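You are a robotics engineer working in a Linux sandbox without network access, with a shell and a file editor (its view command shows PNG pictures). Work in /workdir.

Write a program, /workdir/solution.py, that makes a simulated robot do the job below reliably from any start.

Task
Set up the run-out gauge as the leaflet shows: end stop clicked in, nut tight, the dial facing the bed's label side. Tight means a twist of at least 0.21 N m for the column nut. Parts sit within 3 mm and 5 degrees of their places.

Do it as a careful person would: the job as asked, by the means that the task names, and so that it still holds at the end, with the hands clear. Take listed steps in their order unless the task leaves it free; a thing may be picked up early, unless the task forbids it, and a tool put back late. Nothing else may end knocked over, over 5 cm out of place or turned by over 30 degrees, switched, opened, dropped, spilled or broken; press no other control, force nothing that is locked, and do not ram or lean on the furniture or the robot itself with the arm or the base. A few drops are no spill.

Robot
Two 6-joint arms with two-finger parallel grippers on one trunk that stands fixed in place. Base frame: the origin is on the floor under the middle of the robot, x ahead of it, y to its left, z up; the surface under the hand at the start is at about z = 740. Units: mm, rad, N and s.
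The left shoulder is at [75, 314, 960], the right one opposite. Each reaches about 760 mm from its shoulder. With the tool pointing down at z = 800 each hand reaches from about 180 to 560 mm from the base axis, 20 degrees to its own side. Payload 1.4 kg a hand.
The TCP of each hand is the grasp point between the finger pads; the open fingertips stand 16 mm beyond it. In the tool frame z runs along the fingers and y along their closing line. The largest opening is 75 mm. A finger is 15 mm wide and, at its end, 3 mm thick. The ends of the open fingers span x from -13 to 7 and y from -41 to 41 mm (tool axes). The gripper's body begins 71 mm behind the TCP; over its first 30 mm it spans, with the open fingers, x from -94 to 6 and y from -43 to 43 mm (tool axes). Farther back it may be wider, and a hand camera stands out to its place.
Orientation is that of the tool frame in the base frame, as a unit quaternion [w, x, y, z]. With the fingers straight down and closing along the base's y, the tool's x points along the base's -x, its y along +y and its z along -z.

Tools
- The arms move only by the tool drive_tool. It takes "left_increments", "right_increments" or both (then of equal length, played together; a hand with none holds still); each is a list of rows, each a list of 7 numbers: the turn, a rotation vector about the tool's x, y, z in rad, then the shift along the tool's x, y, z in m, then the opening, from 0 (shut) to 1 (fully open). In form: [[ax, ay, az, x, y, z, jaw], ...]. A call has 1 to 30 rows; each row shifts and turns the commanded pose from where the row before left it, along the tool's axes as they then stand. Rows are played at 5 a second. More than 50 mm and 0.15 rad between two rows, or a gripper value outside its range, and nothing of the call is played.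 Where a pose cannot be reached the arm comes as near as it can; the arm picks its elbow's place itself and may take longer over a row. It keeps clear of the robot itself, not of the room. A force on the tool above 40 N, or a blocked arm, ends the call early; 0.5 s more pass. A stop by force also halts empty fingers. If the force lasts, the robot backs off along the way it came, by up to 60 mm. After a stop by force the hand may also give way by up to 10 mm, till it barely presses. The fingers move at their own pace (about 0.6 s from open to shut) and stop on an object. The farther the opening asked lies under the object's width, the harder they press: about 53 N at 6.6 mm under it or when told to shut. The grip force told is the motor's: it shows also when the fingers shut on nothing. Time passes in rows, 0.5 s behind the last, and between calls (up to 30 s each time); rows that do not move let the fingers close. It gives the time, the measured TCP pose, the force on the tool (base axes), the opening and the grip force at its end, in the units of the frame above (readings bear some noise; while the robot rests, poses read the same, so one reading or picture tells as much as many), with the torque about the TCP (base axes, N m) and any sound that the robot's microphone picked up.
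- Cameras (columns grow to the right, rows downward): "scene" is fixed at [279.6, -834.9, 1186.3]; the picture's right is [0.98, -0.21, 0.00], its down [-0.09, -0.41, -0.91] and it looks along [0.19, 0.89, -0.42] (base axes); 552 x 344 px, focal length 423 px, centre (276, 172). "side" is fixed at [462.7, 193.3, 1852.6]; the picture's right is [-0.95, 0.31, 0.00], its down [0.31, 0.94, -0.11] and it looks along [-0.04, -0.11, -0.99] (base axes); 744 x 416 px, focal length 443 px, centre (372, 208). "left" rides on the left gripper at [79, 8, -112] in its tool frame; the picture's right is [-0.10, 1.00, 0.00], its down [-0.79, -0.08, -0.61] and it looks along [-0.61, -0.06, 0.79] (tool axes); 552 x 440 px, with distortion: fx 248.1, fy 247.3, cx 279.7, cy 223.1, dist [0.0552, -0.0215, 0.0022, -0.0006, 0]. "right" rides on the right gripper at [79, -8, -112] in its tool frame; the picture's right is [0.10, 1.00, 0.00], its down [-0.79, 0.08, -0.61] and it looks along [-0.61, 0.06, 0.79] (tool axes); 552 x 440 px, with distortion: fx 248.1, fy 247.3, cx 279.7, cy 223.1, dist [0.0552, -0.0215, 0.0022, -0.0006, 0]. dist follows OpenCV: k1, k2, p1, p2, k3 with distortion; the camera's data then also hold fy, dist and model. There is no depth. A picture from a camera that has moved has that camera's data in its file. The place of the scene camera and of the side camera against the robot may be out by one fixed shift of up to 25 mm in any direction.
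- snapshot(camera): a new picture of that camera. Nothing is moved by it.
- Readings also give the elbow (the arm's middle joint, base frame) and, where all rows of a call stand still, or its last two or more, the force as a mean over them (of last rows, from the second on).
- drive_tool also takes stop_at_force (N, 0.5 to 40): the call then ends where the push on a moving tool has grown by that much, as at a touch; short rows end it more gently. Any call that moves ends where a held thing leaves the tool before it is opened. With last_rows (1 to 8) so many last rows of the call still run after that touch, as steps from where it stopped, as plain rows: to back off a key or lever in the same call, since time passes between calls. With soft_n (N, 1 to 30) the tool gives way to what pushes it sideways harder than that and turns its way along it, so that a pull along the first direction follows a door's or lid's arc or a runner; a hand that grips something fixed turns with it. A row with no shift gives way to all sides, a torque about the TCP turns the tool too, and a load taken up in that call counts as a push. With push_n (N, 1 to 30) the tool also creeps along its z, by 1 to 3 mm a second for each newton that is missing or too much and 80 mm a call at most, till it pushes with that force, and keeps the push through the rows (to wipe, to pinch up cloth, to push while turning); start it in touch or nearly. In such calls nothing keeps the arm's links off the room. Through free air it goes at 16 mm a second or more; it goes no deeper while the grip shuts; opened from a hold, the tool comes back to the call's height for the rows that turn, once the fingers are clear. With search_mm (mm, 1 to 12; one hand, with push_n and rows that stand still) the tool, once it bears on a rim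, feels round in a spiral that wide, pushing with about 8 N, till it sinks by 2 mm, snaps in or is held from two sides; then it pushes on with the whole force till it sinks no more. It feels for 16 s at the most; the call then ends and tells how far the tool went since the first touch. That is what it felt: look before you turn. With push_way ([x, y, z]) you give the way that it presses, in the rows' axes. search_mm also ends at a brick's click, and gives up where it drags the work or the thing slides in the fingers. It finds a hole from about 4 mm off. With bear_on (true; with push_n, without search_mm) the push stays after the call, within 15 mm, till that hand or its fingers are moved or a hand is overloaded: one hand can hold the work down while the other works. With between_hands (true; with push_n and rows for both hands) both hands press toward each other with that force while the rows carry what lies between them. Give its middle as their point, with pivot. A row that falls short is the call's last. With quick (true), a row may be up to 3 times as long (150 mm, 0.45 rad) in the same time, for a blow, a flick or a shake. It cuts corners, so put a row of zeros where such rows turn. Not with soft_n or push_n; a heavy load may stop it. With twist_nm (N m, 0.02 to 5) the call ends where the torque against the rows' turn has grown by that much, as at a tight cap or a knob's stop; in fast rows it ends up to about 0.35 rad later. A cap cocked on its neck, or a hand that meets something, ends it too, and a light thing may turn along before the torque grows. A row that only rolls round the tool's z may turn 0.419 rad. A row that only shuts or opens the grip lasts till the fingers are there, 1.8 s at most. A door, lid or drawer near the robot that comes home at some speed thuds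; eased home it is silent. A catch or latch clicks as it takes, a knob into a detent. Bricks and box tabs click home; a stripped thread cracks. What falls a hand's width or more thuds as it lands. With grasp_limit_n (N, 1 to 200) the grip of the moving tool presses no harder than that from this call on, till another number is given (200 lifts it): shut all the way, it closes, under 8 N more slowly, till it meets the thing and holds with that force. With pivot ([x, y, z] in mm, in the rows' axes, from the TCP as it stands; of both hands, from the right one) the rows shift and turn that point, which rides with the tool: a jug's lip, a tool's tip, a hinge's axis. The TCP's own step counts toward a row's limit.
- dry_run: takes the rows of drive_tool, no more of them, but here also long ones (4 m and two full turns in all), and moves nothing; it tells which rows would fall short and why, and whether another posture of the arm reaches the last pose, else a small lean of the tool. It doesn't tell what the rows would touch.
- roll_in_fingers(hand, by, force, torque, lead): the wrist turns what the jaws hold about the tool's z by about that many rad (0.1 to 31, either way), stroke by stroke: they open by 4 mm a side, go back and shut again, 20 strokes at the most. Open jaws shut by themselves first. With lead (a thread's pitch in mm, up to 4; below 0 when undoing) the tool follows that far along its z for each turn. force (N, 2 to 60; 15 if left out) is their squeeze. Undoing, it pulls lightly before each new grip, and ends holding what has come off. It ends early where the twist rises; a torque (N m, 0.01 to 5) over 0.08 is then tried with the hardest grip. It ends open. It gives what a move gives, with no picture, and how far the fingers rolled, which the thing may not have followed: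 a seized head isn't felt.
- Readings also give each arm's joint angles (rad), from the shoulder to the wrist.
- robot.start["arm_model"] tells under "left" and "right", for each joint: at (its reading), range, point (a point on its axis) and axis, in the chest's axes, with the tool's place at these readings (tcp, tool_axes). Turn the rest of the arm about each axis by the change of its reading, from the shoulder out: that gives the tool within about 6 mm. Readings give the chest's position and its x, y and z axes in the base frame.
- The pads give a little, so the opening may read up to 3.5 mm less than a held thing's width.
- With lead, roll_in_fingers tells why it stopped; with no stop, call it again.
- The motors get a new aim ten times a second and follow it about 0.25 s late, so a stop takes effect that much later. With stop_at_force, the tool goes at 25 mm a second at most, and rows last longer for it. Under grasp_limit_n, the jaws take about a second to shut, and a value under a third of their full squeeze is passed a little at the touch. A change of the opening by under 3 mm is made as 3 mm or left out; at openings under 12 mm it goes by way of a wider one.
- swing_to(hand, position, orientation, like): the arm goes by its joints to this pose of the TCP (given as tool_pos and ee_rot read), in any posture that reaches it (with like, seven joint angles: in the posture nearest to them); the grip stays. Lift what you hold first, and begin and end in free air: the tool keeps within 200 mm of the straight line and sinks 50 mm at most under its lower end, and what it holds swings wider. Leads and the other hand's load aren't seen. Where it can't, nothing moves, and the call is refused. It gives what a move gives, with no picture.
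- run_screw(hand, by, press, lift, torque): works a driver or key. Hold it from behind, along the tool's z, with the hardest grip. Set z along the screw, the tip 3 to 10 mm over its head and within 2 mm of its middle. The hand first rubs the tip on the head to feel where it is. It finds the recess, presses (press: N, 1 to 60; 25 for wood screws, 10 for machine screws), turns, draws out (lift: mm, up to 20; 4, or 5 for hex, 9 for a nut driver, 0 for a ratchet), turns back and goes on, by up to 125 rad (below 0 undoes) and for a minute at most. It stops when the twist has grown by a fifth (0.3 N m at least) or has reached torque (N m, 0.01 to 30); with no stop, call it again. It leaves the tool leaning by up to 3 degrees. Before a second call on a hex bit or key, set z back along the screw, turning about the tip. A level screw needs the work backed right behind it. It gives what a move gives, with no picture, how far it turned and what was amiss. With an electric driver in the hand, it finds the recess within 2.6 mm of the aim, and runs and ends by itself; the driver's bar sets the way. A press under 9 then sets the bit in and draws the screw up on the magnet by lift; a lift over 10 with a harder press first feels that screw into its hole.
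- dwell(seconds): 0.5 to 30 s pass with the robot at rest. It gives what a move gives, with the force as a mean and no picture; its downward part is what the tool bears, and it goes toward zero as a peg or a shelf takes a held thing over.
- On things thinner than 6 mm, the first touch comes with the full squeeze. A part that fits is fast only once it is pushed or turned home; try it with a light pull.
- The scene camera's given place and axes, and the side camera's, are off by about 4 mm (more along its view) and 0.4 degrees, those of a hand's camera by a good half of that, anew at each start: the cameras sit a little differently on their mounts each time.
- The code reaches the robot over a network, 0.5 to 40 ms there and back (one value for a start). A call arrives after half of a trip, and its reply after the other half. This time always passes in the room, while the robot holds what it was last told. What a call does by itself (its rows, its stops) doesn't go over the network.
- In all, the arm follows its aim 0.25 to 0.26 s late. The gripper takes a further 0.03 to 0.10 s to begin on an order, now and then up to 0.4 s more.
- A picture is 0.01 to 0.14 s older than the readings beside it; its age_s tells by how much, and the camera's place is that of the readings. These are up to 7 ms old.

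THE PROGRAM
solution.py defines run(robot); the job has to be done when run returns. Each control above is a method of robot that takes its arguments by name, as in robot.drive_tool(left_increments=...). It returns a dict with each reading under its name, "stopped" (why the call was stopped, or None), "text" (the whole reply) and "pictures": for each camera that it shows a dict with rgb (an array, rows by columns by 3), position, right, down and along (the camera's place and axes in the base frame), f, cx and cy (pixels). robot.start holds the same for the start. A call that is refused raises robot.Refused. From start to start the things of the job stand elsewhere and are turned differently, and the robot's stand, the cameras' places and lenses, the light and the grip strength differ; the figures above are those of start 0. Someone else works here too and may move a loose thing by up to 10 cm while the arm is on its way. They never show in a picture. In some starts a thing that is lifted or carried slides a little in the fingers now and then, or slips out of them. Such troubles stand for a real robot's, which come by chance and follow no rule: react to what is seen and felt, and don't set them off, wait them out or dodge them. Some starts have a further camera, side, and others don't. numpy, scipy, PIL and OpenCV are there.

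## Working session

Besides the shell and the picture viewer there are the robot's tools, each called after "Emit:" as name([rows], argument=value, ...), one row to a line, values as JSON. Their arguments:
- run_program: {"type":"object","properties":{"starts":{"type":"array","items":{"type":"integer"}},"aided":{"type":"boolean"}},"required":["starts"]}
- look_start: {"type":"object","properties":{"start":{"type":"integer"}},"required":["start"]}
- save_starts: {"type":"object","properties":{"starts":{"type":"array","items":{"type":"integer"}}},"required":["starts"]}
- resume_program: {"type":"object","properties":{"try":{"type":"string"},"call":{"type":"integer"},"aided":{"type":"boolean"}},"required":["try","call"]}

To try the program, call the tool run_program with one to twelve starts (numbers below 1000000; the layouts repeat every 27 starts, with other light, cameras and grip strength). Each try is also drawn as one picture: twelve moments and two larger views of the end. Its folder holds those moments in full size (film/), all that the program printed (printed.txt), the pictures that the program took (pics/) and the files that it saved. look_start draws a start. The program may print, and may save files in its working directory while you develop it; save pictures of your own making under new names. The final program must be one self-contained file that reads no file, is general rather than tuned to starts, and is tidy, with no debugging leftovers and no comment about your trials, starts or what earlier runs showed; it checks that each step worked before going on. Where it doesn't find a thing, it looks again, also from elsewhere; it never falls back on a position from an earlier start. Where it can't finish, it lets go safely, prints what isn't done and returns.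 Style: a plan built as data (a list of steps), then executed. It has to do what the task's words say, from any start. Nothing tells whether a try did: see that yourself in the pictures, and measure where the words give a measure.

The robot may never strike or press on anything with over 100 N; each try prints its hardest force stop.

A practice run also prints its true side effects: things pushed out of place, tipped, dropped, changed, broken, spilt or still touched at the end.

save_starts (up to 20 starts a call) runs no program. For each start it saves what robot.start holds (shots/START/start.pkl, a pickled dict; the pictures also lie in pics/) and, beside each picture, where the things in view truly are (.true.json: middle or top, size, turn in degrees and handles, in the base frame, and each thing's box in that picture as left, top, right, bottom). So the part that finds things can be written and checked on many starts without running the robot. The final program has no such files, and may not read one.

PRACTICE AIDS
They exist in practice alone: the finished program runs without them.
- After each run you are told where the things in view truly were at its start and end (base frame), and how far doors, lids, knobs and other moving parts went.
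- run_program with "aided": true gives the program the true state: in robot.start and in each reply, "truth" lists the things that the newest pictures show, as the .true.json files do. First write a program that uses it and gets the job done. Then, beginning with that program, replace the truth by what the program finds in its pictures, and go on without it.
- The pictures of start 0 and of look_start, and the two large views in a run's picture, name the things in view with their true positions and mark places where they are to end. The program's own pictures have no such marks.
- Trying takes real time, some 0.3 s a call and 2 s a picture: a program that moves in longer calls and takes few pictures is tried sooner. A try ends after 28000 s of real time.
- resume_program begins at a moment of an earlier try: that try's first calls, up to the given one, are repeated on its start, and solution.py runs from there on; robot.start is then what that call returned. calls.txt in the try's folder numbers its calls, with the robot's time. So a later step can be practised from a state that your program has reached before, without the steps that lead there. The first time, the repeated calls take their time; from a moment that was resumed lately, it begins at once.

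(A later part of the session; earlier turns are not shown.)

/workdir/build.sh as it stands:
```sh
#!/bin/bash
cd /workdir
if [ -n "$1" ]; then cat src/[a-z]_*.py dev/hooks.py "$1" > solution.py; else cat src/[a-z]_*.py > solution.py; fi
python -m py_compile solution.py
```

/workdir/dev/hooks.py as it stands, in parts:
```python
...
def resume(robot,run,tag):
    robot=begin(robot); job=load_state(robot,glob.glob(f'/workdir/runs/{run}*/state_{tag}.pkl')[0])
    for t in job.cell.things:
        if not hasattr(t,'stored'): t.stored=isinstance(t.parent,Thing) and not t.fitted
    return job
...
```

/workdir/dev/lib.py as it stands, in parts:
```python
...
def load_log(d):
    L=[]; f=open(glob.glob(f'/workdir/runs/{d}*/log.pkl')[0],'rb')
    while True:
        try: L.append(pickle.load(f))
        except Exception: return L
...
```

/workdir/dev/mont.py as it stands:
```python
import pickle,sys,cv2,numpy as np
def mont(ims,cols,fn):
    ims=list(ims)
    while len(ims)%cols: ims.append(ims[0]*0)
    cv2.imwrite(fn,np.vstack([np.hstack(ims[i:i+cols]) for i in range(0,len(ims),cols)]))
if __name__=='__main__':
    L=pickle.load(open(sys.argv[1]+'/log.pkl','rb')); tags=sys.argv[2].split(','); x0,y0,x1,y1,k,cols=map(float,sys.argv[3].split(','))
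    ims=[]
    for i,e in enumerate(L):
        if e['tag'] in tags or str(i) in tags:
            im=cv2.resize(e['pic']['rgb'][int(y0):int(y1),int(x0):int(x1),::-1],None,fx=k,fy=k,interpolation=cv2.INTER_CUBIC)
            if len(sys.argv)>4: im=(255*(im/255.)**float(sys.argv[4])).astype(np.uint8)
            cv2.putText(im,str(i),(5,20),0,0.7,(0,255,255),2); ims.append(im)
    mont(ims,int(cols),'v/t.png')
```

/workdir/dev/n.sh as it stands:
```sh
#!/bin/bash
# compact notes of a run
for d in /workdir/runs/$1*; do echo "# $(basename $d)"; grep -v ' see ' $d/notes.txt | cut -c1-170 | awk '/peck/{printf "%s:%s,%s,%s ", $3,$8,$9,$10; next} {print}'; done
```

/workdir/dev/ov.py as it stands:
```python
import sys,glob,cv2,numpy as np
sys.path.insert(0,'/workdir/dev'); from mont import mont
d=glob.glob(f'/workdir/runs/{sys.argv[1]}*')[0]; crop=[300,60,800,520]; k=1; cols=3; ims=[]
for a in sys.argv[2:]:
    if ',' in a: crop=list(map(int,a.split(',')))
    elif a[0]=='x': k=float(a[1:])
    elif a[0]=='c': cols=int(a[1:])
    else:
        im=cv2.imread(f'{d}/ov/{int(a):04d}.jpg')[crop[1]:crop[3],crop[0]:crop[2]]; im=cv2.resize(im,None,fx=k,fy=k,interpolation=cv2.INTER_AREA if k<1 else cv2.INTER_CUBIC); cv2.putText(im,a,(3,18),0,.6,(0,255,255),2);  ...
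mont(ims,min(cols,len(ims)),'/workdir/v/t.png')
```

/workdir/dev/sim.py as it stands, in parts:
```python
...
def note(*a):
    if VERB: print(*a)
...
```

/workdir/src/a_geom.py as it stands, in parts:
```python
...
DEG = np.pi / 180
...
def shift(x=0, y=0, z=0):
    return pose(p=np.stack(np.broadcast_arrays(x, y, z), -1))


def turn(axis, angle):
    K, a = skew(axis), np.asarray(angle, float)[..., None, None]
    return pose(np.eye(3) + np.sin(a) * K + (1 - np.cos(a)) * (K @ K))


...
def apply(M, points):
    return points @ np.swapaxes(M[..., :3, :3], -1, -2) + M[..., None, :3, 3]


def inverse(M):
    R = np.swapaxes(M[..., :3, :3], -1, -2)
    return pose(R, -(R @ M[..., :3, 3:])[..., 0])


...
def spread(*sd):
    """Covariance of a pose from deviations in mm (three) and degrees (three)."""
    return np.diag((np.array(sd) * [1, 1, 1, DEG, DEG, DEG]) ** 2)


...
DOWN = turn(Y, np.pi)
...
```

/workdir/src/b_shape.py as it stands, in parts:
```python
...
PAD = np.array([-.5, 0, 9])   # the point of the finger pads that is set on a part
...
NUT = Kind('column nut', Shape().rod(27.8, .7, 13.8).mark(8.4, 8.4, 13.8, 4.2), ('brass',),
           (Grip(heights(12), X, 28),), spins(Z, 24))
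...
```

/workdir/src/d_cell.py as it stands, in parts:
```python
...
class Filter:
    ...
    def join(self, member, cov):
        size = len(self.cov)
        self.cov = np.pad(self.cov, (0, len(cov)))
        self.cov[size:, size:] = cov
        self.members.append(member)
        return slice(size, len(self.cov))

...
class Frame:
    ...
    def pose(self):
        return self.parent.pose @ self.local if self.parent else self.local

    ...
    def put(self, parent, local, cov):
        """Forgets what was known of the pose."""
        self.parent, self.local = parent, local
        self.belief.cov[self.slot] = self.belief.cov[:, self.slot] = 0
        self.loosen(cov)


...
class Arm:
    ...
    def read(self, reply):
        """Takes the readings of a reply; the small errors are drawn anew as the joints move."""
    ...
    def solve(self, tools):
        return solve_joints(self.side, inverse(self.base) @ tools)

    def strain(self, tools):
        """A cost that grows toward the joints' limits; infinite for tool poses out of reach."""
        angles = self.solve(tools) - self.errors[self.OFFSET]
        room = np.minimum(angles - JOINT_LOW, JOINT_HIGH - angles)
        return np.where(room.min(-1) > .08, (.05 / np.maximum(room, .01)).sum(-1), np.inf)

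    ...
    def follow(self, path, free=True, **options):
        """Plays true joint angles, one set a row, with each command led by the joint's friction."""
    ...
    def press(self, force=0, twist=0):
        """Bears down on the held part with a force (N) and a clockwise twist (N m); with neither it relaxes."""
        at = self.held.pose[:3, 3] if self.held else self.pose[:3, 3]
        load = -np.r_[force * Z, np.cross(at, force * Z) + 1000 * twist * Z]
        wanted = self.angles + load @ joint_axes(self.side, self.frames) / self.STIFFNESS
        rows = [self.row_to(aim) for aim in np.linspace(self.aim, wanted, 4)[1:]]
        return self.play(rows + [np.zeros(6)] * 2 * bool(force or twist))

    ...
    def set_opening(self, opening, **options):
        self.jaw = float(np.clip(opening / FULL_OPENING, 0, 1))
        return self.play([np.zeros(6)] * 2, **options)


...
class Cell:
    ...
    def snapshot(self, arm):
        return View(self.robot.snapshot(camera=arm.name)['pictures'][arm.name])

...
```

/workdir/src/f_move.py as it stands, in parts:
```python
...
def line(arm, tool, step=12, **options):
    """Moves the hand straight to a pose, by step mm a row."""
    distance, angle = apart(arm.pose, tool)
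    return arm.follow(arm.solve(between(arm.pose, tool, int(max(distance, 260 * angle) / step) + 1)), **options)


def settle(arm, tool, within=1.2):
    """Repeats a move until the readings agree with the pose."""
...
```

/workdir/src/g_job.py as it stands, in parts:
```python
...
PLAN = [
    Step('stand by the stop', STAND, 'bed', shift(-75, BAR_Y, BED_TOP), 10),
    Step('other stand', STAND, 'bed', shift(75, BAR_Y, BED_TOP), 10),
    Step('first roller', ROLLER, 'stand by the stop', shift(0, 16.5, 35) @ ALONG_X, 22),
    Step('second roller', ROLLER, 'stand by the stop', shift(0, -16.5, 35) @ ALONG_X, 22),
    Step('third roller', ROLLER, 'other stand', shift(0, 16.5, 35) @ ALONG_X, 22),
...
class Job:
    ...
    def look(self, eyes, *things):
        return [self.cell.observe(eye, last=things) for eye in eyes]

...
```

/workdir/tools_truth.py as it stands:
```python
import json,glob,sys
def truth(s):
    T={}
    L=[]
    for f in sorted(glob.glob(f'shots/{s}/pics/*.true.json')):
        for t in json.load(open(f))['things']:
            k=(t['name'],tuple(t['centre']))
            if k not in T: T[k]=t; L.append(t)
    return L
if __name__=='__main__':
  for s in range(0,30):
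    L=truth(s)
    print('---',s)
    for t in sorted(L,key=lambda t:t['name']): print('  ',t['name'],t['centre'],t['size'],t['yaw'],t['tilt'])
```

Emit:
resume_program(try="021_start3", call=356)

```text
start 3: the program ran to its end; ended at 737 s after 92 calls; force stops 0; side effects: none; picture: runs/023_start3/film.png
truly, at the start (base frame, mm): gauge bed middle [443.0, 79.0, 763.0], turned -81.0 degrees; roller stand middle [481.0, 448.0, 760.0], turned -8.0 degrees; roller stand middle [293.0, 236.0, 760.0], turned -113.0 degrees; steel roller middle [412.0, 282.0, 775.0], turned -81.0 degrees; steel roller middle [458.0, 290.0, 775.0], turned -81.0 degrees; steel roller middle [503.0, 297.0, 775.0], turned -81.0 degrees; steel roller middle [548.0, 305.0, 775.0], turned -81.0 degrees; square column middle [546.0, -205.0, 808.0], turned -70.0 degrees; test bar middle [306.0, 61.0, 764.0], turned -85.0 degrees; dial arm middle [354.0, -113.0, 747.0], turned -175.0 degrees; small dial indicator middle [416.0, -209.0, 749.0], turned -116.0 degrees; brass end stop middle [525.0, -146.0, 805.0], turned -70.0 degrees; column nut middle [300.0, -125.0, 747.0], turned 82.0 degrees; nylon bar rest middle [306.0, 61.0, 753.0], turned -85.0 degrees; nylon roller holder middle [480.0, 293.0, 760.0], turned -81.0 degrees; nylon gauge holder middle [546.0, -205.0, 761.0], turned -70.0 degrees
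truly, at the end (base frame, mm): gauge bed middle [443.0, 79.0, 763.0], turned -81.0 degrees; roller stand middle [433.0, 2.0, 778.0], turned -81.0 degrees; roller stand middle [410.0, 150.0, 778.0], turned -81.0 degrees; steel roller middle [426.0, 153.0, 793.0], turned -81.0 degrees; steel roller middle [393.0, 148.0, 793.0], turned -81.0 degrees; steel roller middle [450.0, 5.0, 793.0], turned -81.0 degrees; steel roller middle [416.0, -1.0, 793.0], turned -81.0 degrees; square column middle [479.0, 85.0, 812.0], turned -83.0 degrees; test bar middle [421.0, 76.0, 805.0], turned -81.0 degrees; dial arm middle [450.0, 81.0, 841.0], turned -83.0 degrees; small dial indicator middle [416.0, -209.0, 749.0], turned -116.0 degrees; brass end stop middle [401.0, 203.0, 781.0], turned -22.0 degrees; column nut middle [479.0, 85.0, 855.0], turned 95.0 degrees; nylon bar rest middle [306.0, 61.0, 753.0], turned -85.0 degrees; nylon roller holder middle [479.0, 294.0, 760.0], turned -81.0 degrees; nylon gauge holder middle [542.0, -206.0, 761.0], turned -70.0 degrees
           ~~~~~~~~~~~~^^
Refused: row 1 steps farther than a row can; nothing moved
```

```bash
cd /workdir && dev/n.sh 023
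```

```text
# 023_start3
   0 pick column nut left cost 3.54 tilt 10 w 28.00 at [308.0 -114.2 747.3]
  15 held, off plan [-0.2 0.1 0.5 0.7 1.1 -0.0] opening 27.00
  15 carry fit 2.73
  23 hover [1.5 -0.3 17.8 -0.0 -0.6 0.1]
0:[-0.6,0.4,2.1] 0:[-0.8,0.0,-0.3]   25 strokes -120.00 50.00
  26 turned 119.57 6.98 [-1.8 1.5 6.5] None
  30 turned 289.26 6.40 [-2.5 3.7 7.9] None
  34 turned 458.78 5.81 [-1.8 3.1 6.8] None
  38 turned 628.75 5.22 [-2.1 3.4 4.9] None
  42 turned 798.31 4.63 [-1.0 3.5 5.2] None
  46 turned 967.48 4.04 [-2.2 3.3 4.5] None
  50 turned 1137.11 3.45 [-1.2 3.7 4.7] None
  54 turned 1306.23 2.86 [-2.0 3.2 3.5] None
  58 turned 1475.97 2.28 [-1.1 3.1 4.3] None
  62 turned 1645.82 1.69 [-2.5 2.8 3.7] None
  66 turned 1815.49 1.10 [-1.8 2.9 3.2] None
  71 turned 1984.90 0.51 [-1.3 2.3 2.3] None
  76 turned 2154.48 0 [-1.4 2.4 1.3] None
  81 twist 0.19 [0.4 -1.4 1.4 -0.4 -0.3 -86.2]
  82 twist 0.28 [0.5 -1.5 1.4 -0.3 -0.3 -87.2]
  83 twist 0.28 [0.6 -1.7 1.4 -0.2 -0.4 -88.2]
  84 twist 0.31 [0.6 -1.7 1.4 0.1 -0.3 -89.1]
  85 twist 0.32 [0.6 -1.6 1.3 0.1 -0.3 -90.0]
  86 twist 0.31 [0.8 -1.7 1.3 0.4 -0.4 -90.8]
  87 twist 0.29 [0.9 -1.6 1.5 0.4 -0.4 -91.4]
  88 twist 0.31 [0.8 -1.7 1.5 0.4 -0.4 -92.0]
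  88 turned 2176.40 0 [0.8 -1.7 1.5] stopped in row 5 (left hand): the torque grew by the amount asked; the commanded pose is now the measured one
  90 turned 2323.30 0 [1.0 -0.6 0.7] None
  91 Traceback (most recent call last):
  File "solution.py", line 1875, in run
    try: f(robot)
         ~^^^^^^^
  File "solution.py", line 1896, in run
    job.do(step); save_state(job,i+1)
    ~~~~~~^^^^^^
  File "solution.py", line 1798, in do
    self.fit(step, self.fetch(step))
    ~~~~~~~~^^^^^^^^^^^^^^^^^^^^^^^^
  File "solution.py", line 1789, in fit
    getattr(self, step.seat)(step, move)
    ~~~~~~~~~~~~~~~~~~~~~~~~^^^^^^^^^^^^
  File "solution.py", line 1888, in screw
    _screw(self,step,move); arm=move.arm; nut=arm.held; col=self.built[step.base]
    ~~~~~~^^^^^^^^^^^^^^^^
  File "solution.py", line 1767, in screw
    arm.follow(arm.solve(tools(np.linspace(at, high, int((high - at) / .13) + 2)[1:])))
    ~~~~~~~~~~^^^^^^^^^^^^^^^^^^^^^^^^^^^^^^^^^^^^^^^^^^^^^^^^^^^^^^^^^^^^^^^^^^^^^^^^^
  File "solution.py", line 868, in follow
    reply = self.play(rows, **options)
  File "solution.py", line 881, in play
    reply = self.cell.robot.drive_tool(**{f'{self.name}_increments': chunk}, **options)
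  File "solution.py", line 1814, in call
    r=getattr(s.robot,name)(**kw); s.n+=1; s.dump(name,kw,r)
           ~~~~~~~~~~~~^^
Refused: row 1 steps farther than a row can; nothing moved
```

```bash
cd /workdir && python - <<'E'
import sys; sys.argv=['x']; exec(open('/workdir/dev/lib.py').read())
L=load_log('023')
for i in range(70,len(L)):
    n,kw,r=L[i]
    print(i,len(kw.get('left_increments',[])),kw.get('twist_nm'),r['left_torque'],r['left_contact_force'],r['left_grip_width'],r['left_finger_force'],r.get('heard'),r['stopped'] and r['stopped'][:40])
E
```

```text
70 30 0.25 [-0.03, -0.1, 0.09] [-3.1, 0.8, -0.9] 27.0 57.2 None None
71 13 0.25 [-0.05, 0.03, 0.06] [2.0, -0.5, 0.9] 27.0 57.2 None None
72 2 None [0.02, -0.01, -0.01] [2.1, -0.3, -0.3] 39.0 0.1 None None
73 23 None [-0.06, 0.01, -0.1] [-2.5, 2.2, -0.4] 39.0 0.1 None None
74 2 None [-0.01, 0.02, -0.03] [1.2, -0.9, 1.6] 27.0 57.2 None None
75 30 0.25 [0.12, -0.05, 0.06] [2.6, -1.4, 0.9] 27.0 56.7 None None
76 13 0.25 [-0.03, -0.03, 0.1] [-1.7, 0.1, 0.2] 27.0 57.3 None None
77 2 None [-0.02, -0.02, -0.01] [1.1, -0.9, -0.3] 39.0 0.1 None None
78 23 None [-0.02, 0.05, -0.05] [6.0, -3.2, 0.3] 39.0 0.0 None None
79 2 None [0.03, 0.02, 0.02] [0.7, -1.2, 0.4] 27.0 57.3 None None
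80 30 0.25 [0.0, 0.0, 0.02] [1.6, -0.7, 0.6] 27.0 56.9 None stopped in row 5 (left hand): the torque
81 5 None [0.03, -0.01, 0.19] [1.4, -0.7, 0.7] 27.0 56.8 None None
82 5 None [0.05, 0.01, 0.28] [1.1, -0.4, 1.1] 27.0 56.9 None None
83 5 None [0.09, 0.05, 0.28] [1.6, -0.1, 1.3] 27.0 57.1 None None
84 5 None [0.13, 0.06, 0.31] [2.0, -1.0, 1.6] 27.0 57.5 None None
85 5 None [0.06, 0.0, 0.32] [0.4, -1.1, -0.1] 27.0 56.9 None None
86 5 None [0.11, 0.04, 0.31] [2.1, -0.4, 1.9] 27.0 57.2 None None
87 5 None [0.06, 0.0, 0.29] [0.9, -0.5, 0.5] 27.0 57.0 None None
88 5 None [0.07, 0.03, 0.31] [1.3, -0.3, -0.6] 27.0 57.1 None None
89 30 0.25 [0.0, 0.1, 0.28] [-1.6, 0.6, -0.1] 27.0 57.2 None None
90 7 0.25 [0.06, 0.11, 0.32] [0.8, 0.0, 0.0] 26.8 57.1 None None
91 2 None [-0.03, 0.01, 0.09] [0.3, -0.7, 0.6] 38.8 0.0 None None
```

```bash
cd /workdir && python - <<'E'
import sys; sys.argv=['x']; exec(open('/workdir/dev/lib.py').read())
for run in ('022','023'):
    L=load_log(run); tot=0; prev=None
    for i,(n,kw,r) in enumerate(L):
        if n!='drive_tool' or 'left_increments' not in kw: continue
        w,x,y,z=r['left_ee_rot']; R=Rotation.from_quat([x,y,z,w]).as_matrix(); yaw=np.degrees(np.arctan2(R[1,1],R[0,1]))
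        if prev is not None and closed and r['left_finger_force']>30:
            d=(yaw-prev+180)%360-180
            if d>90 and i>30: d-=360
            tot+=d
            if i>len(L)-14: print(run,i,round(tot,1),round((82+tot)%360,1))
        prev=yaw; closed=r['left_finger_force']>30
E
python dev/ov.py 022 124 125 c2 380,200,780,600 x1.3
```

```text
022 113 -2053.0 189.0
022 114 -2066.7 175.3
022 115 -2066.7 175.3
022 122 -2142.0 100.0
022 123 -2142.1 99.9
023 80 -2136.2 105.8
023 81 -2137.8 104.2
023 82 -2138.9 103.1
023 83 -2139.9 102.1
023 84 -2140.8 101.2
023 85 -2141.7 100.3
023 86 -2142.4 99.6
023 87 -2143.0 99.0
023 88 -2143.7 98.3
023 89 -2262.4 339.6
023 90 -2290.1 311.9
```

View /workdir/v/t.png

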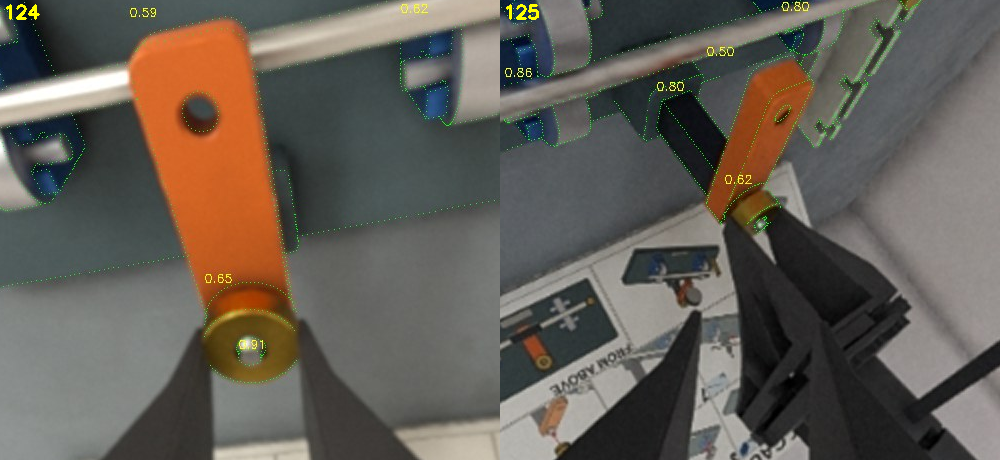

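```bash
cd /workdir
cat > dev/r6.py <<'E'
def after_nut(robot):
    job=resume(robot,'021',10); cell=job.cell; col=job.built['column']
    for a in cell.arms: a.read(robot.start); a.aim=a.angles; a.jaw=a.opening/75
    nut=[t for t in cell.things if t.kind is NUT][0]; nut.put(col,PLAN[10].goal,spread(.3,.3,.3,.3,.3,.3)); nut.fitted=True; job.built['nut']=nut
    return job,cell,col,nut
@guarded
def run(robot):
    job,cell,col,nut=after_nut(robot); arm=cell.arms[0]
    job.look(cell.arms,col,nut)
    def tool(yaw,z,tilt,x=0): return nut.pose@shift(z=z)@turn(Z,(yaw+90)*DEG)@turn(Y,-tilt*DEG)@DOWN@pose(p=-PAD-[x,0,0])
    line(arm,shift(z=15)@arm.pose,5)
    for yaw,z,tilt,x in ((0,12,10,0),(0,9,10,0),(0,7.5,10,0),(0,3,10,0),(0,-2,10,0),(0,3,10,-4),(0,3,10,3),(0,3,30,0),(0,9,30,0),(0,12,30,0),(0,13,45,0),(0,6,45,0),(0,12,10,0)):
        span=8 if z<7 else 14
        if not np.isfinite(arm.strain(tool(yaw,z,tilt,x))): note('unreachable',yaw,z,tilt); continue
        arm.set_opening(42); line(arm,tool(yaw+span,20,tilt,x),10); line(arm,tool(yaw+span,z,tilt,x),4); job.look(cell.arms,col,nut); settle(arm,tool(yaw+span,z,tilt,x),1)
        rel=apply(inverse(nut.pose)@arm.pose,PAD[None])[0]
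        arm.set_opening(0); T=[]
        for a in np.linspace(span,-span,5)[1:]:
            r=line(arm,tool(yaw+a,z,tilt,x),5,free=False); T.append(r['left_torque'][2])
        arm.press(); o=arm.opening; arm.set_opening(42)
        r=line(arm,tool(yaw-span-8,z+3,tilt,x),5)
        note((yaw,z,tilt,x),'pad at',rel,'open',o,'slip',str(T),'free',r['left_torque'][2])
        line(arm,tool(yaw-span,20,tilt,x),10)
E
./build.sh dev/r6.py
```

```text
(no output)
```

Emit:
resume_program(try="023_start3", call=447)

```text
start 3: the program ran to its end; ended at 1046 s after 219 calls; force stops 0; side effects: none; picture: runs/024_start3/film.png
truly, at the start (base frame, mm): gauge bed middle [443.0, 79.0, 763.0], turned -81.0 degrees; roller stand middle [481.0, 448.0, 760.0], turned -8.0 degrees; roller stand middle [293.0, 236.0, 760.0], turned -113.0 degrees; steel roller middle [412.0, 282.0, 775.0], turned -81.0 degrees; steel roller middle [458.0, 290.0, 775.0], turned -81.0 degrees; steel roller middle [503.0, 297.0, 775.0], turned -81.0 degrees; steel roller middle [548.0, 305.0, 775.0], turned -81.0 degrees; square column middle [546.0, -205.0, 808.0], turned -70.0 degrees; test bar middle [306.0, 61.0, 764.0], turned -85.0 degrees; dial arm middle [354.0, -113.0, 747.0], turned -175.0 degrees; small dial indicator middle [416.0, -209.0, 749.0], turned -116.0 degrees; brass end stop middle [525.0, -146.0, 805.0], turned -70.0 degrees; column nut middle [300.0, -125.0, 747.0], turned 82.0 degrees; nylon bar rest middle [306.0, 61.0, 753.0], turned -85.0 degrees; nylon roller holder middle [480.0, 293.0, 760.0], turned -81.0 degrees; nylon gauge holder middle [546.0, -205.0, 761.0], turned -70.0 degrees
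truly, at the end (base frame, mm): gauge bed middle [443.0, 79.0, 763.0], turned -81.0 degrees; roller stand middle [433.0, 2.0, 778.0], turned -81.0 degrees; roller stand middle [410.0, 150.0, 778.0], turned -81.0 degrees; steel roller middle [426.0, 153.0, 793.0], turned -81.0 degrees; steel roller middle [393.0, 148.0, 793.0], turned -81.0 degrees; steel roller middle [450.0, 5.0, 793.0], turned -81.0 degrees; steel roller middle [416.0, -1.0, 793.0], turned -81.0 degrees; square column middle [479.0, 85.0, 812.0], turned -83.0 degrees; test bar middle [421.0, 76.0, 804.0], turned -81.0 degrees; dial arm middle [450.0, 81.0, 841.0], turned -83.0 degrees; small dial indicator middle [416.0, -209.0, 749.0], turned -116.0 degrees; brass end stop middle [401.0, 203.0, 781.0], turned -22.0 degrees; column nut middle [479.0, 85.0, 855.0], turned 41.0 degrees; nylon bar rest middle [306.0, 61.0, 753.0], turned -85.0 degrees; nylon roller holder middle [479.0, 294.0, 760.0], turned -81.0 degrees; nylon gauge holder middle [542.0, -206.0, 761.0], turned -70.0 degrees
```

```bash
cd /workdir && dev/n.sh 024
```

```text
# 024_start3
  21 (0, 12, 10, 0) pad at [-2.1 -1.3 11.5] open 26.80 slip [0.46, 0.31, 0.35, 0.46] free 0.02
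  38 (0, 9, 10, 0) pad at [-0.9 -1.1 7.2] open 27.20 slip [0.03, 0.32, 0.34, 0.81] free 0.04
  54 (0, 7.5, 10, 0) pad at [-0.5 0.6 7.3] open 27.00 slip [0.1, 0.41, 0.33, 0.44] free 0.04
  71 (0, 3, 10, 0) pad at [1.1 1.7 3.7] open 27.00 slip [0.19, 0.22, 0.38, 0.46] free 0.01
  88 (0, -2, 10, 0) pad at [-0.4 0.3 -3.1] open 26.50 slip [0.12, 0.34, 0.24, 0.42] free 0.01
 103 (0, 3, 10, -4) pad at [0.4 -4.3 3.0] open 27.00 slip [0.11, 0.32, 0.4, 0.34] free 0.00
 120 (0, 3, 10, 3) pad at [-1.3 1.5 3.9] open 27.00 slip [0.19, 0.27, 0.45, 0.38] free 0.03
 137 (0, 3, 30, 0) pad at [0.1 0.5 3.5] open 27.00 slip [0.19, 0.32, 0.36, 0.39] free -0.01
 154 (0, 9, 30, 0) pad at [-0.7 0.2 8.7] open 27.00 slip [0.28, 0.44, 0.39, 0.35] free 0.00
 171 (0, 12, 30, 0) pad at [-0.7 -0.3 10.9] open 27.00 slip [0.25, 0.47, 0.34, 0.46] free 0.00
 188 (0, 13, 45, 0) pad at [-0.5 -0.9 12.6] open 27.00 slip [0.29, 0.47, 0.33, 0.37] free 0.03
 204 (0, 6, 45, 0) pad at [-0.5 0.7 6.0] open 27.00 slip [0.24, 0.38, 0.42, 0.36] free 0.06
 218 (0, 12, 10, 0) pad at [-0.9 -0.2 12.3] open 27.00 slip [0.33, 0.41, 0.48, 0.39] free 0.01
```

```bash
cd /workdir && python - <<'E'
s=open('dev/r6.py').read()
a=s.index("    line(arm,shift(z=15)@arm.pose,5)")
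s=s[:a]+'''    line(arm,shift(z=15)@arm.pose,5); z,tilt=10,10
    arm.set_opening(42); line(arm,tool(-40,20,tilt),20); line(arm,tool(-40,z,tilt),4); job.look(cell.arms,col,nut); settle(arm,tool(-40,z,tilt),1)
    arm.set_opening(0)
    def yaw(): R=(inverse(nut.pose)@arm.pose)[:3,:3]; return (np.arctan2(R[1,1],R[0,1])/DEG-180+180)%360-180
    for A in (np.r_[np.arange(-39,-28,1.),np.arange(-28,40,4.)],np.r_[np.arange(38,-12,-5.),np.arange(-12,-70,-2.)]):
        out=[]
        for a in A:
            r=arm.follow(arm.solve(np.array([tool(a,z,tilt)]*2)),free=False); out.append('%.0f:%.2f'%(yaw(),r['left_torque'][2])+(r.get('heard') or ''))
        note(' '.join(out[:18])); note(' '.join(out[18:]))
    arm.press(); arm.set_opening(42)
'''
open('dev/r7.py','w').write(s)
E
./build.sh dev/r7.py
```

```text
(no output)
```

Emit:
resume_program(try="023_start3", call=447)

```text
start 3: the program ran to its end; ended at 816 s after 81 calls; force stops 0; side effects: none; picture: runs/025_start3/film.png
truly, at the start (base frame, mm): gauge bed middle [443.0, 79.0, 763.0], turned -81.0 degrees; roller stand middle [481.0, 448.0, 760.0], turned -8.0 degrees; roller stand middle [293.0, 236.0, 760.0], turned -113.0 degrees; steel roller middle [412.0, 282.0, 775.0], turned -81.0 degrees; steel roller middle [458.0, 290.0, 775.0], turned -81.0 degrees; steel roller middle [503.0, 297.0, 775.0], turned -81.0 degrees; steel roller middle [548.0, 305.0, 775.0], turned -81.0 degrees; square column middle [546.0, -205.0, 808.0], turned -70.0 degrees; test bar middle [306.0, 61.0, 764.0], turned -85.0 degrees; dial arm middle [354.0, -113.0, 747.0], turned -175.0 degrees; small dial indicator middle [416.0, -209.0, 749.0], turned -116.0 degrees; brass end stop middle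 [525.0, -146.0, 805.0], turned -70.0 degrees; column nut middle [300.0, -125.0, 747.0], turned 82.0 degrees; nylon bar rest middle [306.0, 61.0, 753.0], turned -85.0 degrees; nylon roller holder middle [480.0, 293.0, 760.0], turned -81.0 degrees; nylon gauge holder middle [546.0, -205.0, 761.0], turned -70.0 degrees
truly, at the end (base frame, mm): gauge bed middle [443.0, 79.0, 763.0], turned -81.0 degrees; roller stand middle [433.0, 2.0, 778.0], turned -81.0 degrees; roller stand middle [410.0, 150.0, 778.0], turned -81.0 degrees; steel roller middle [426.0, 153.0, 793.0], turned -81.0 degrees; steel roller middle [393.0, 148.0, 793.0], turned -81.0 degrees; steel roller middle [450.0, 5.0, 793.0], turned -81.0 degrees; steel roller middle [416.0, -1.0, 793.0], turned -81.0 degrees; square column middle [479.0, 85.0, 812.0], turned -83.0 degrees; test bar middle [421.0, 76.0, 805.0], turned -81.0 degrees; dial arm middle [450.0, 81.0, 841.0], turned -83.0 degrees; small dial indicator middle [416.0, -209.0, 749.0], turned -116.0 degrees; brass end stop middle [401.0, 203.0, 781.0], turned -22.0 degrees; column nut middle [479.0, 85.0, 855.0], turned 71.0 degrees; nylon bar rest middle [306.0, 61.0, 753.0], turned -85.0 degrees; nylon roller holder middle [479.0, 294.0, 760.0], turned -81.0 degrees; nylon gauge holder middle [542.0, -206.0, 761.0], turned -70.0 degrees
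```

```bash
cd /workdir && grep -v ' see ' runs/025*/notes.txt
```

```text
  40 -40:-0.04 -38:0.01 -38:-0.02 -37:-0.07 -37:-0.17 -36:-0.19 -35:-0.09 -33:-0.10 -32:-0.10 -31:-0.06 -30:-0.11 -29:-0.11 -25:-0.09 -21:-0.07 -17:-0.08 -13:-0.09 -9:-0.06 -5:-0.03
  40 -1:-0.02 3:-0.05 7:-0.05 11:-0.09 15:-0.07 20:-0.08 23:-0.06 27:-0.06 31:-0.04 35:0.02
  79 37:-0.04 33:0.05 28:0.00 22:0.04 18:0.02 13:0.03 8:0.05 2:0.04 -2:0.04 -7:0.04 -12:0.16 -14:0.15 -16:0.08 -18:0.11 -20:0.10 -22:0.06 -24:0.18 -25:0.17
  79 -27:0.23 -29:0.21 -31:0.26 -32:0.30 -34:0.37 -36:0.41 -39:0.23 -42:0.14 -44:0.13 -46:0.17 -48:0.14 -49:0.15 -52:0.15 -54:0.12 -56:0.25 -57:0.13 -59:0.17 -61:0.21 -63:0.19 -65:0.22 -67:0.20
```

```bash
cd /workdir
python - <<'E'
s=open('dev/r7.py').read()
a=s.index("    for A in (")
s=s[:a]+'''    def tr():
        T={t['name']:t for t in cell.robot.snapshot(camera='left')['truth']}
        return T
    note(tr().get('column nut'))
    for A in (np.r_[np.arange(-38,-26,2.),np.arange(-26,10,6.)],np.r_[np.arange(4,-20,-6.),np.arange(-20,-110,-3.)]):
        for a in A:
            r=arm.follow(arm.solve(np.array([tool(a,z,tilt)]*2)),free=False); T=tr()
            note('%.0f'%yaw(),'Tz %.2f'%r['left_torque'][2],'J6 %.2f'%((arm.aim-arm.angles)[5]*10),r['left_contact_force'],'nut',T.get('column nut',{}).get('yaw'),'arm',T.get('dial arm',{}).get('yaw'),r['left_grip_width'],r['left_finger_force'],r.get('heard') or '')
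    arm.press(); arm.set_opening(42)
'''
open('dev/r7.py','w').write(s)
E
./build.sh dev/r7.py
```

```text
(no output)
```

Emit:
resume_program(try="023_start3", call=447, aided=true)

```text
start 3: the program ran to its end; ended at 799 s after 107 calls; force stops 0; side effects: runout arm is still touched; picture: runs/026_start3/film.png
truly, at the start (base frame, mm): gauge bed middle [443.0, 79.0, 763.0], turned -81.0 degrees; roller stand middle [481.0, 448.0, 760.0], turned -8.0 degrees; roller stand middle [293.0, 236.0, 760.0], turned -113.0 degrees; steel roller middle [412.0, 282.0, 775.0], turned -81.0 degrees; steel roller middle [458.0, 290.0, 775.0], turned -81.0 degrees; steel roller middle [503.0, 297.0, 775.0], turned -81.0 degrees; steel roller middle [548.0, 305.0, 775.0], turned -81.0 degrees; square column middle [546.0, -205.0, 808.0], turned -70.0 degrees; test bar middle [306.0, 61.0, 764.0], turned -85.0 degrees; dial arm middle [354.0, -113.0, 747.0], turned -175.0 degrees; small dial indicator middle [416.0, -209.0, 749.0], turned -116.0 degrees; brass end stop middle [525.0, -146.0, 805.0], turned -70.0 degrees; column nut middle [300.0, -125.0, 747.0], turned 82.0 degrees; nylon bar rest middle [306.0, 61.0, 753.0], turned -85.0 degrees; nylon roller holder middle [480.0, 293.0, 760.0], turned -81.0 degrees; nylon gauge holder middle [546.0, -205.0, 761.0], turned -70.0 degrees
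truly, at the end (base frame, mm): gauge bed middle [443.0, 79.0, 763.0], turned -81.0 degrees; roller stand middle [433.0, 2.0, 778.0], turned -81.0 degrees; roller stand middle [410.0, 150.0, 778.0], turned -81.0 degrees; steel roller middle [426.0, 153.0, 793.0], turned -81.0 degrees; steel roller middle [393.0, 148.0, 793.0], turned -81.0 degrees; steel roller middle [450.0, 5.0, 793.0], turned -81.0 degrees; steel roller middle [416.0, -1.0, 793.0], turned -81.0 degrees; square column middle [479.0, 85.0, 812.0], turned -82.0 degrees; test bar middle [421.0, 76.0, 805.0], turned -81.0 degrees; dial arm middle [450.0, 81.0, 841.0], turned -83.0 degrees; small dial indicator middle [416.0, -209.0, 749.0], turned -116.0 degrees; brass end stop middle [401.0, 203.0, 781.0], turned -22.0 degrees; column nut middle [479.0, 85.0, 855.0], turned 38.0 degrees; nylon bar rest middle [306.0, 61.0, 753.0], turned -85.0 degrees; nylon roller holder middle [479.0, 294.0, 760.0], turned -81.0 degrees; leaflet middle [765.0, 157.0, 873.0], turned -82.0 degrees
```

```bash
cd /workdir && grep -v ' see ' $(ls -d runs/* | tail -1)/notes.txt | cut -c1-330
```

```text
  13 {'name': 'column nut', 'centre': [478.0, 85.0, 855.0], 'size': [28.0, 28.0, 14.0], 'yaw': 95.0, 'tilt': 0, 'foot_top_z': [848.0, 862.0]}
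  15 -39 Tz -0.07 J6 0.16 [-1.2 0.6 -0.2] nut 97.00 arm -81.00 27.00 56.70 
  17 -37 Tz -0.10 J6 0.19 [-1.7 1.3 0.5] nut 98.00 arm -80.00 27.00 57.30 
  19 -35 Tz -0.15 J6 0.28 [-7.2 2.8 0.6] nut 100.00 arm -80.00 27.00 57.40 
  21 -33 Tz -0.11 J6 0.26 [-1.1 1.2 1.5] nut 102.00 arm -80.00 27.00 56.90 
  23 -31 Tz -0.08 J6 0.28 [-0.8 0.5 1.3] nut 104.00 arm -80.00 27.00 56.60 
  25 -29 Tz -0.08 J6 0.26 [2.0 -1.0 0.2] nut 106.00 arm -80.00 27.00 56.80 
  27 -27 Tz -0.09 J6 0.26 [-1.7 1.2 0.9] nut 108.00 arm -80.00 27.00 57.20 
  29 -21 Tz -0.10 J6 0.25 [-0.1 0.7 2.7] nut 114.00 arm -80.00 27.00 56.90 
  31 -15 Tz -0.06 J6 0.21 [-2.4 1.3 2.0] nut 120.00 arm -80.00 27.00 56.90 
  33 -9 Tz -0.09 J6 0.16 [-1.6 0.4 0.1] nut 126.00 arm -80.00 27.00 57.20 
  35 -3 Tz -0.04 J6 0.17 [2.0 -0.7 2.1] nut 132.00 arm -80.00 27.00 56.80 
  37 3 Tz -0.04 J6 0.20 [-1.3 0.2 2.8] nut 138.00 arm -80.00 27.00 56.80 
  39 3 Tz -0.03 J6 0.17 [-2.4 -0.2 1.0] nut 138.00 arm -80.00 27.00 57.30 
  41 -2 Tz 0.04 J6 0.03 [2.7 -1.3 1.0] nut 132.00 arm -83.00 27.00 56.70 
  43 -8 Tz 0.01 J6 -0.00 [-2.5 1.7 -0.5] nut 127.00 arm -83.00 27.00 56.70 
  45 -14 Tz 0.11 J6 -0.11 [0.8 -2.9 1.0] nut 121.00 arm -83.00 27.00 56.70 
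  47 -20 Tz 0.10 J6 -0.10 [0.5 -1.0 1.4] nut 115.00 arm -83.00 27.00 57.20 
  49 -23 Tz 0.12 J6 -0.05 [-1.7 1.5 -0.9] nut 112.00 arm -83.00 27.00 56.80 
  51 -26 Tz 0.12 J6 -0.11 [1.3 -0.9 1.3] nut 110.00 arm -83.00 27.00 56.90 
  53 -29 Tz 0.12 J6 -0.05 [-2.0 -0.5 0.2] nut 106.00 arm -83.00 27.00 57.10 
  55 -32 Tz 0.14 J6 -0.08 [-2.5 0.1 0.4] nut 103.00 arm -83.00 27.00 57.10 
  57 -35 Tz 0.09 J6 -0.06 [-5.2 2.8 1.3] nut 100.00 arm -83.00 27.00 57.30 
  59 -38 Tz 0.10 J6 -0.13 [-2.2 1.0 -0.4] nut 98.00 arm -83.00 27.00 56.90 
  61 -40 Tz 0.11 J6 -0.15 [2.6 -0.7 2.8] nut 95.00 arm -83.00 27.00 57.00 
  63 -44 Tz 0.15 J6 -0.12 [-6.2 3.5 -0.3] nut 92.00 arm -83.00 27.00 57.10 
  65 -46 Tz 0.15 J6 -0.16 [-0.9 -1.6 0.7] nut 89.00 arm -83.00 27.00 56.90 
  67 -50 Tz 0.12 J6 -0.11 [-2.7 1.0 -0.2] nut 86.00 arm -83.00 27.00 57.30 
  69 -52 Tz 0.13 J6 -0.16 [-0.2 -1.6 2.2] nut 83.00 arm -83.00 27.00 57.10 
  71 -55 Tz 0.28 J6 -0.29 [-0.1 -0.9 0.1] nut 81.00 arm -83.00 27.00 57.00 
  73 -58 Tz 0.22 J6 -0.23 [4.6 -1.9 1.6] nut 78.00 arm -83.00 27.00 57.30 
  75 -61 Tz 0.17 J6 -0.18 [2.3 -2.0 1.6] nut 75.00 arm -83.00 27.00 56.80 
  77 -64 Tz 0.29 J6 -0.26 [-2.8 1.8 -0.4] nut 72.00 arm -84.00 27.00 57.50 
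  79 -67 Tz 0.24 J6 -0.23 [2.2 -1.0 0.8] nut 70.00 arm -83.00 27.00 56.90 
  81 -70 Tz 0.26 J6 -0.25 [-0.7 0.7 -0.2] nut 67.00 arm -83.00 27.00 57.00 
  83 -73 Tz 0.22 J6 -0.23 [-1.1 -0.4 1.4] nut 64.00 arm -84.00 27.00 57.30 
  85 -75 Tz 0.24 J6 -0.31 [0.7 -0.3 1.5] nut 61.00 arm -84.00 27.00 57.20 
  87 -78 Tz 0.27 J6 -0.35 [2.2 -1.3 0.1] nut 58.00 arm -84.00 27.00 56.30 
  89 -81 Tz 0.31 J6 -0.31 [0.8 -1.3 0.5] nut 55.00 arm -84.00 27.00 56.50 
  91 -84 Tz 0.25 J6 -0.31 [3.6 -1.3 1.7] nut 52.00 arm -84.00 27.00 57.20 
  93 -87 Tz 0.32 J6 -0.35 [-0.2 -0.6 0.5] nut 49.00 arm -84.00 27.00 56.90 
  95 -90 Tz 0.31 J6 -0.32 [-1.4 0.6 0.6] nut 46.00 arm -84.00 27.00 56.90 
  97 -93 Tz 0.33 J6 -0.30 [-0.9 -0.6 0.6] nut 43.00 arm -84.00 27.00 57.00 
  99 -96 Tz 0.35 J6 -0.39 [1.2 -0.5 1.4] nut 41.00 arm -84.00 27.00 56.80 
 101 -99 Tz 0.34 J6 -0.38 [-1.4 -0.4 -1.2] nut 38.00 arm -84.00 27.00 57.00 
 103 -102 Tz 0.30 J6 -0.33 [0.3 -0.9 0.4] nut 37.00 arm -84.00 27.20 56.80 
 105 -106 Tz 0.31 J6 -0.26 [-1.6 0.4 1.0] nut 37.00 arm -84.00 27.20 56.60 
```

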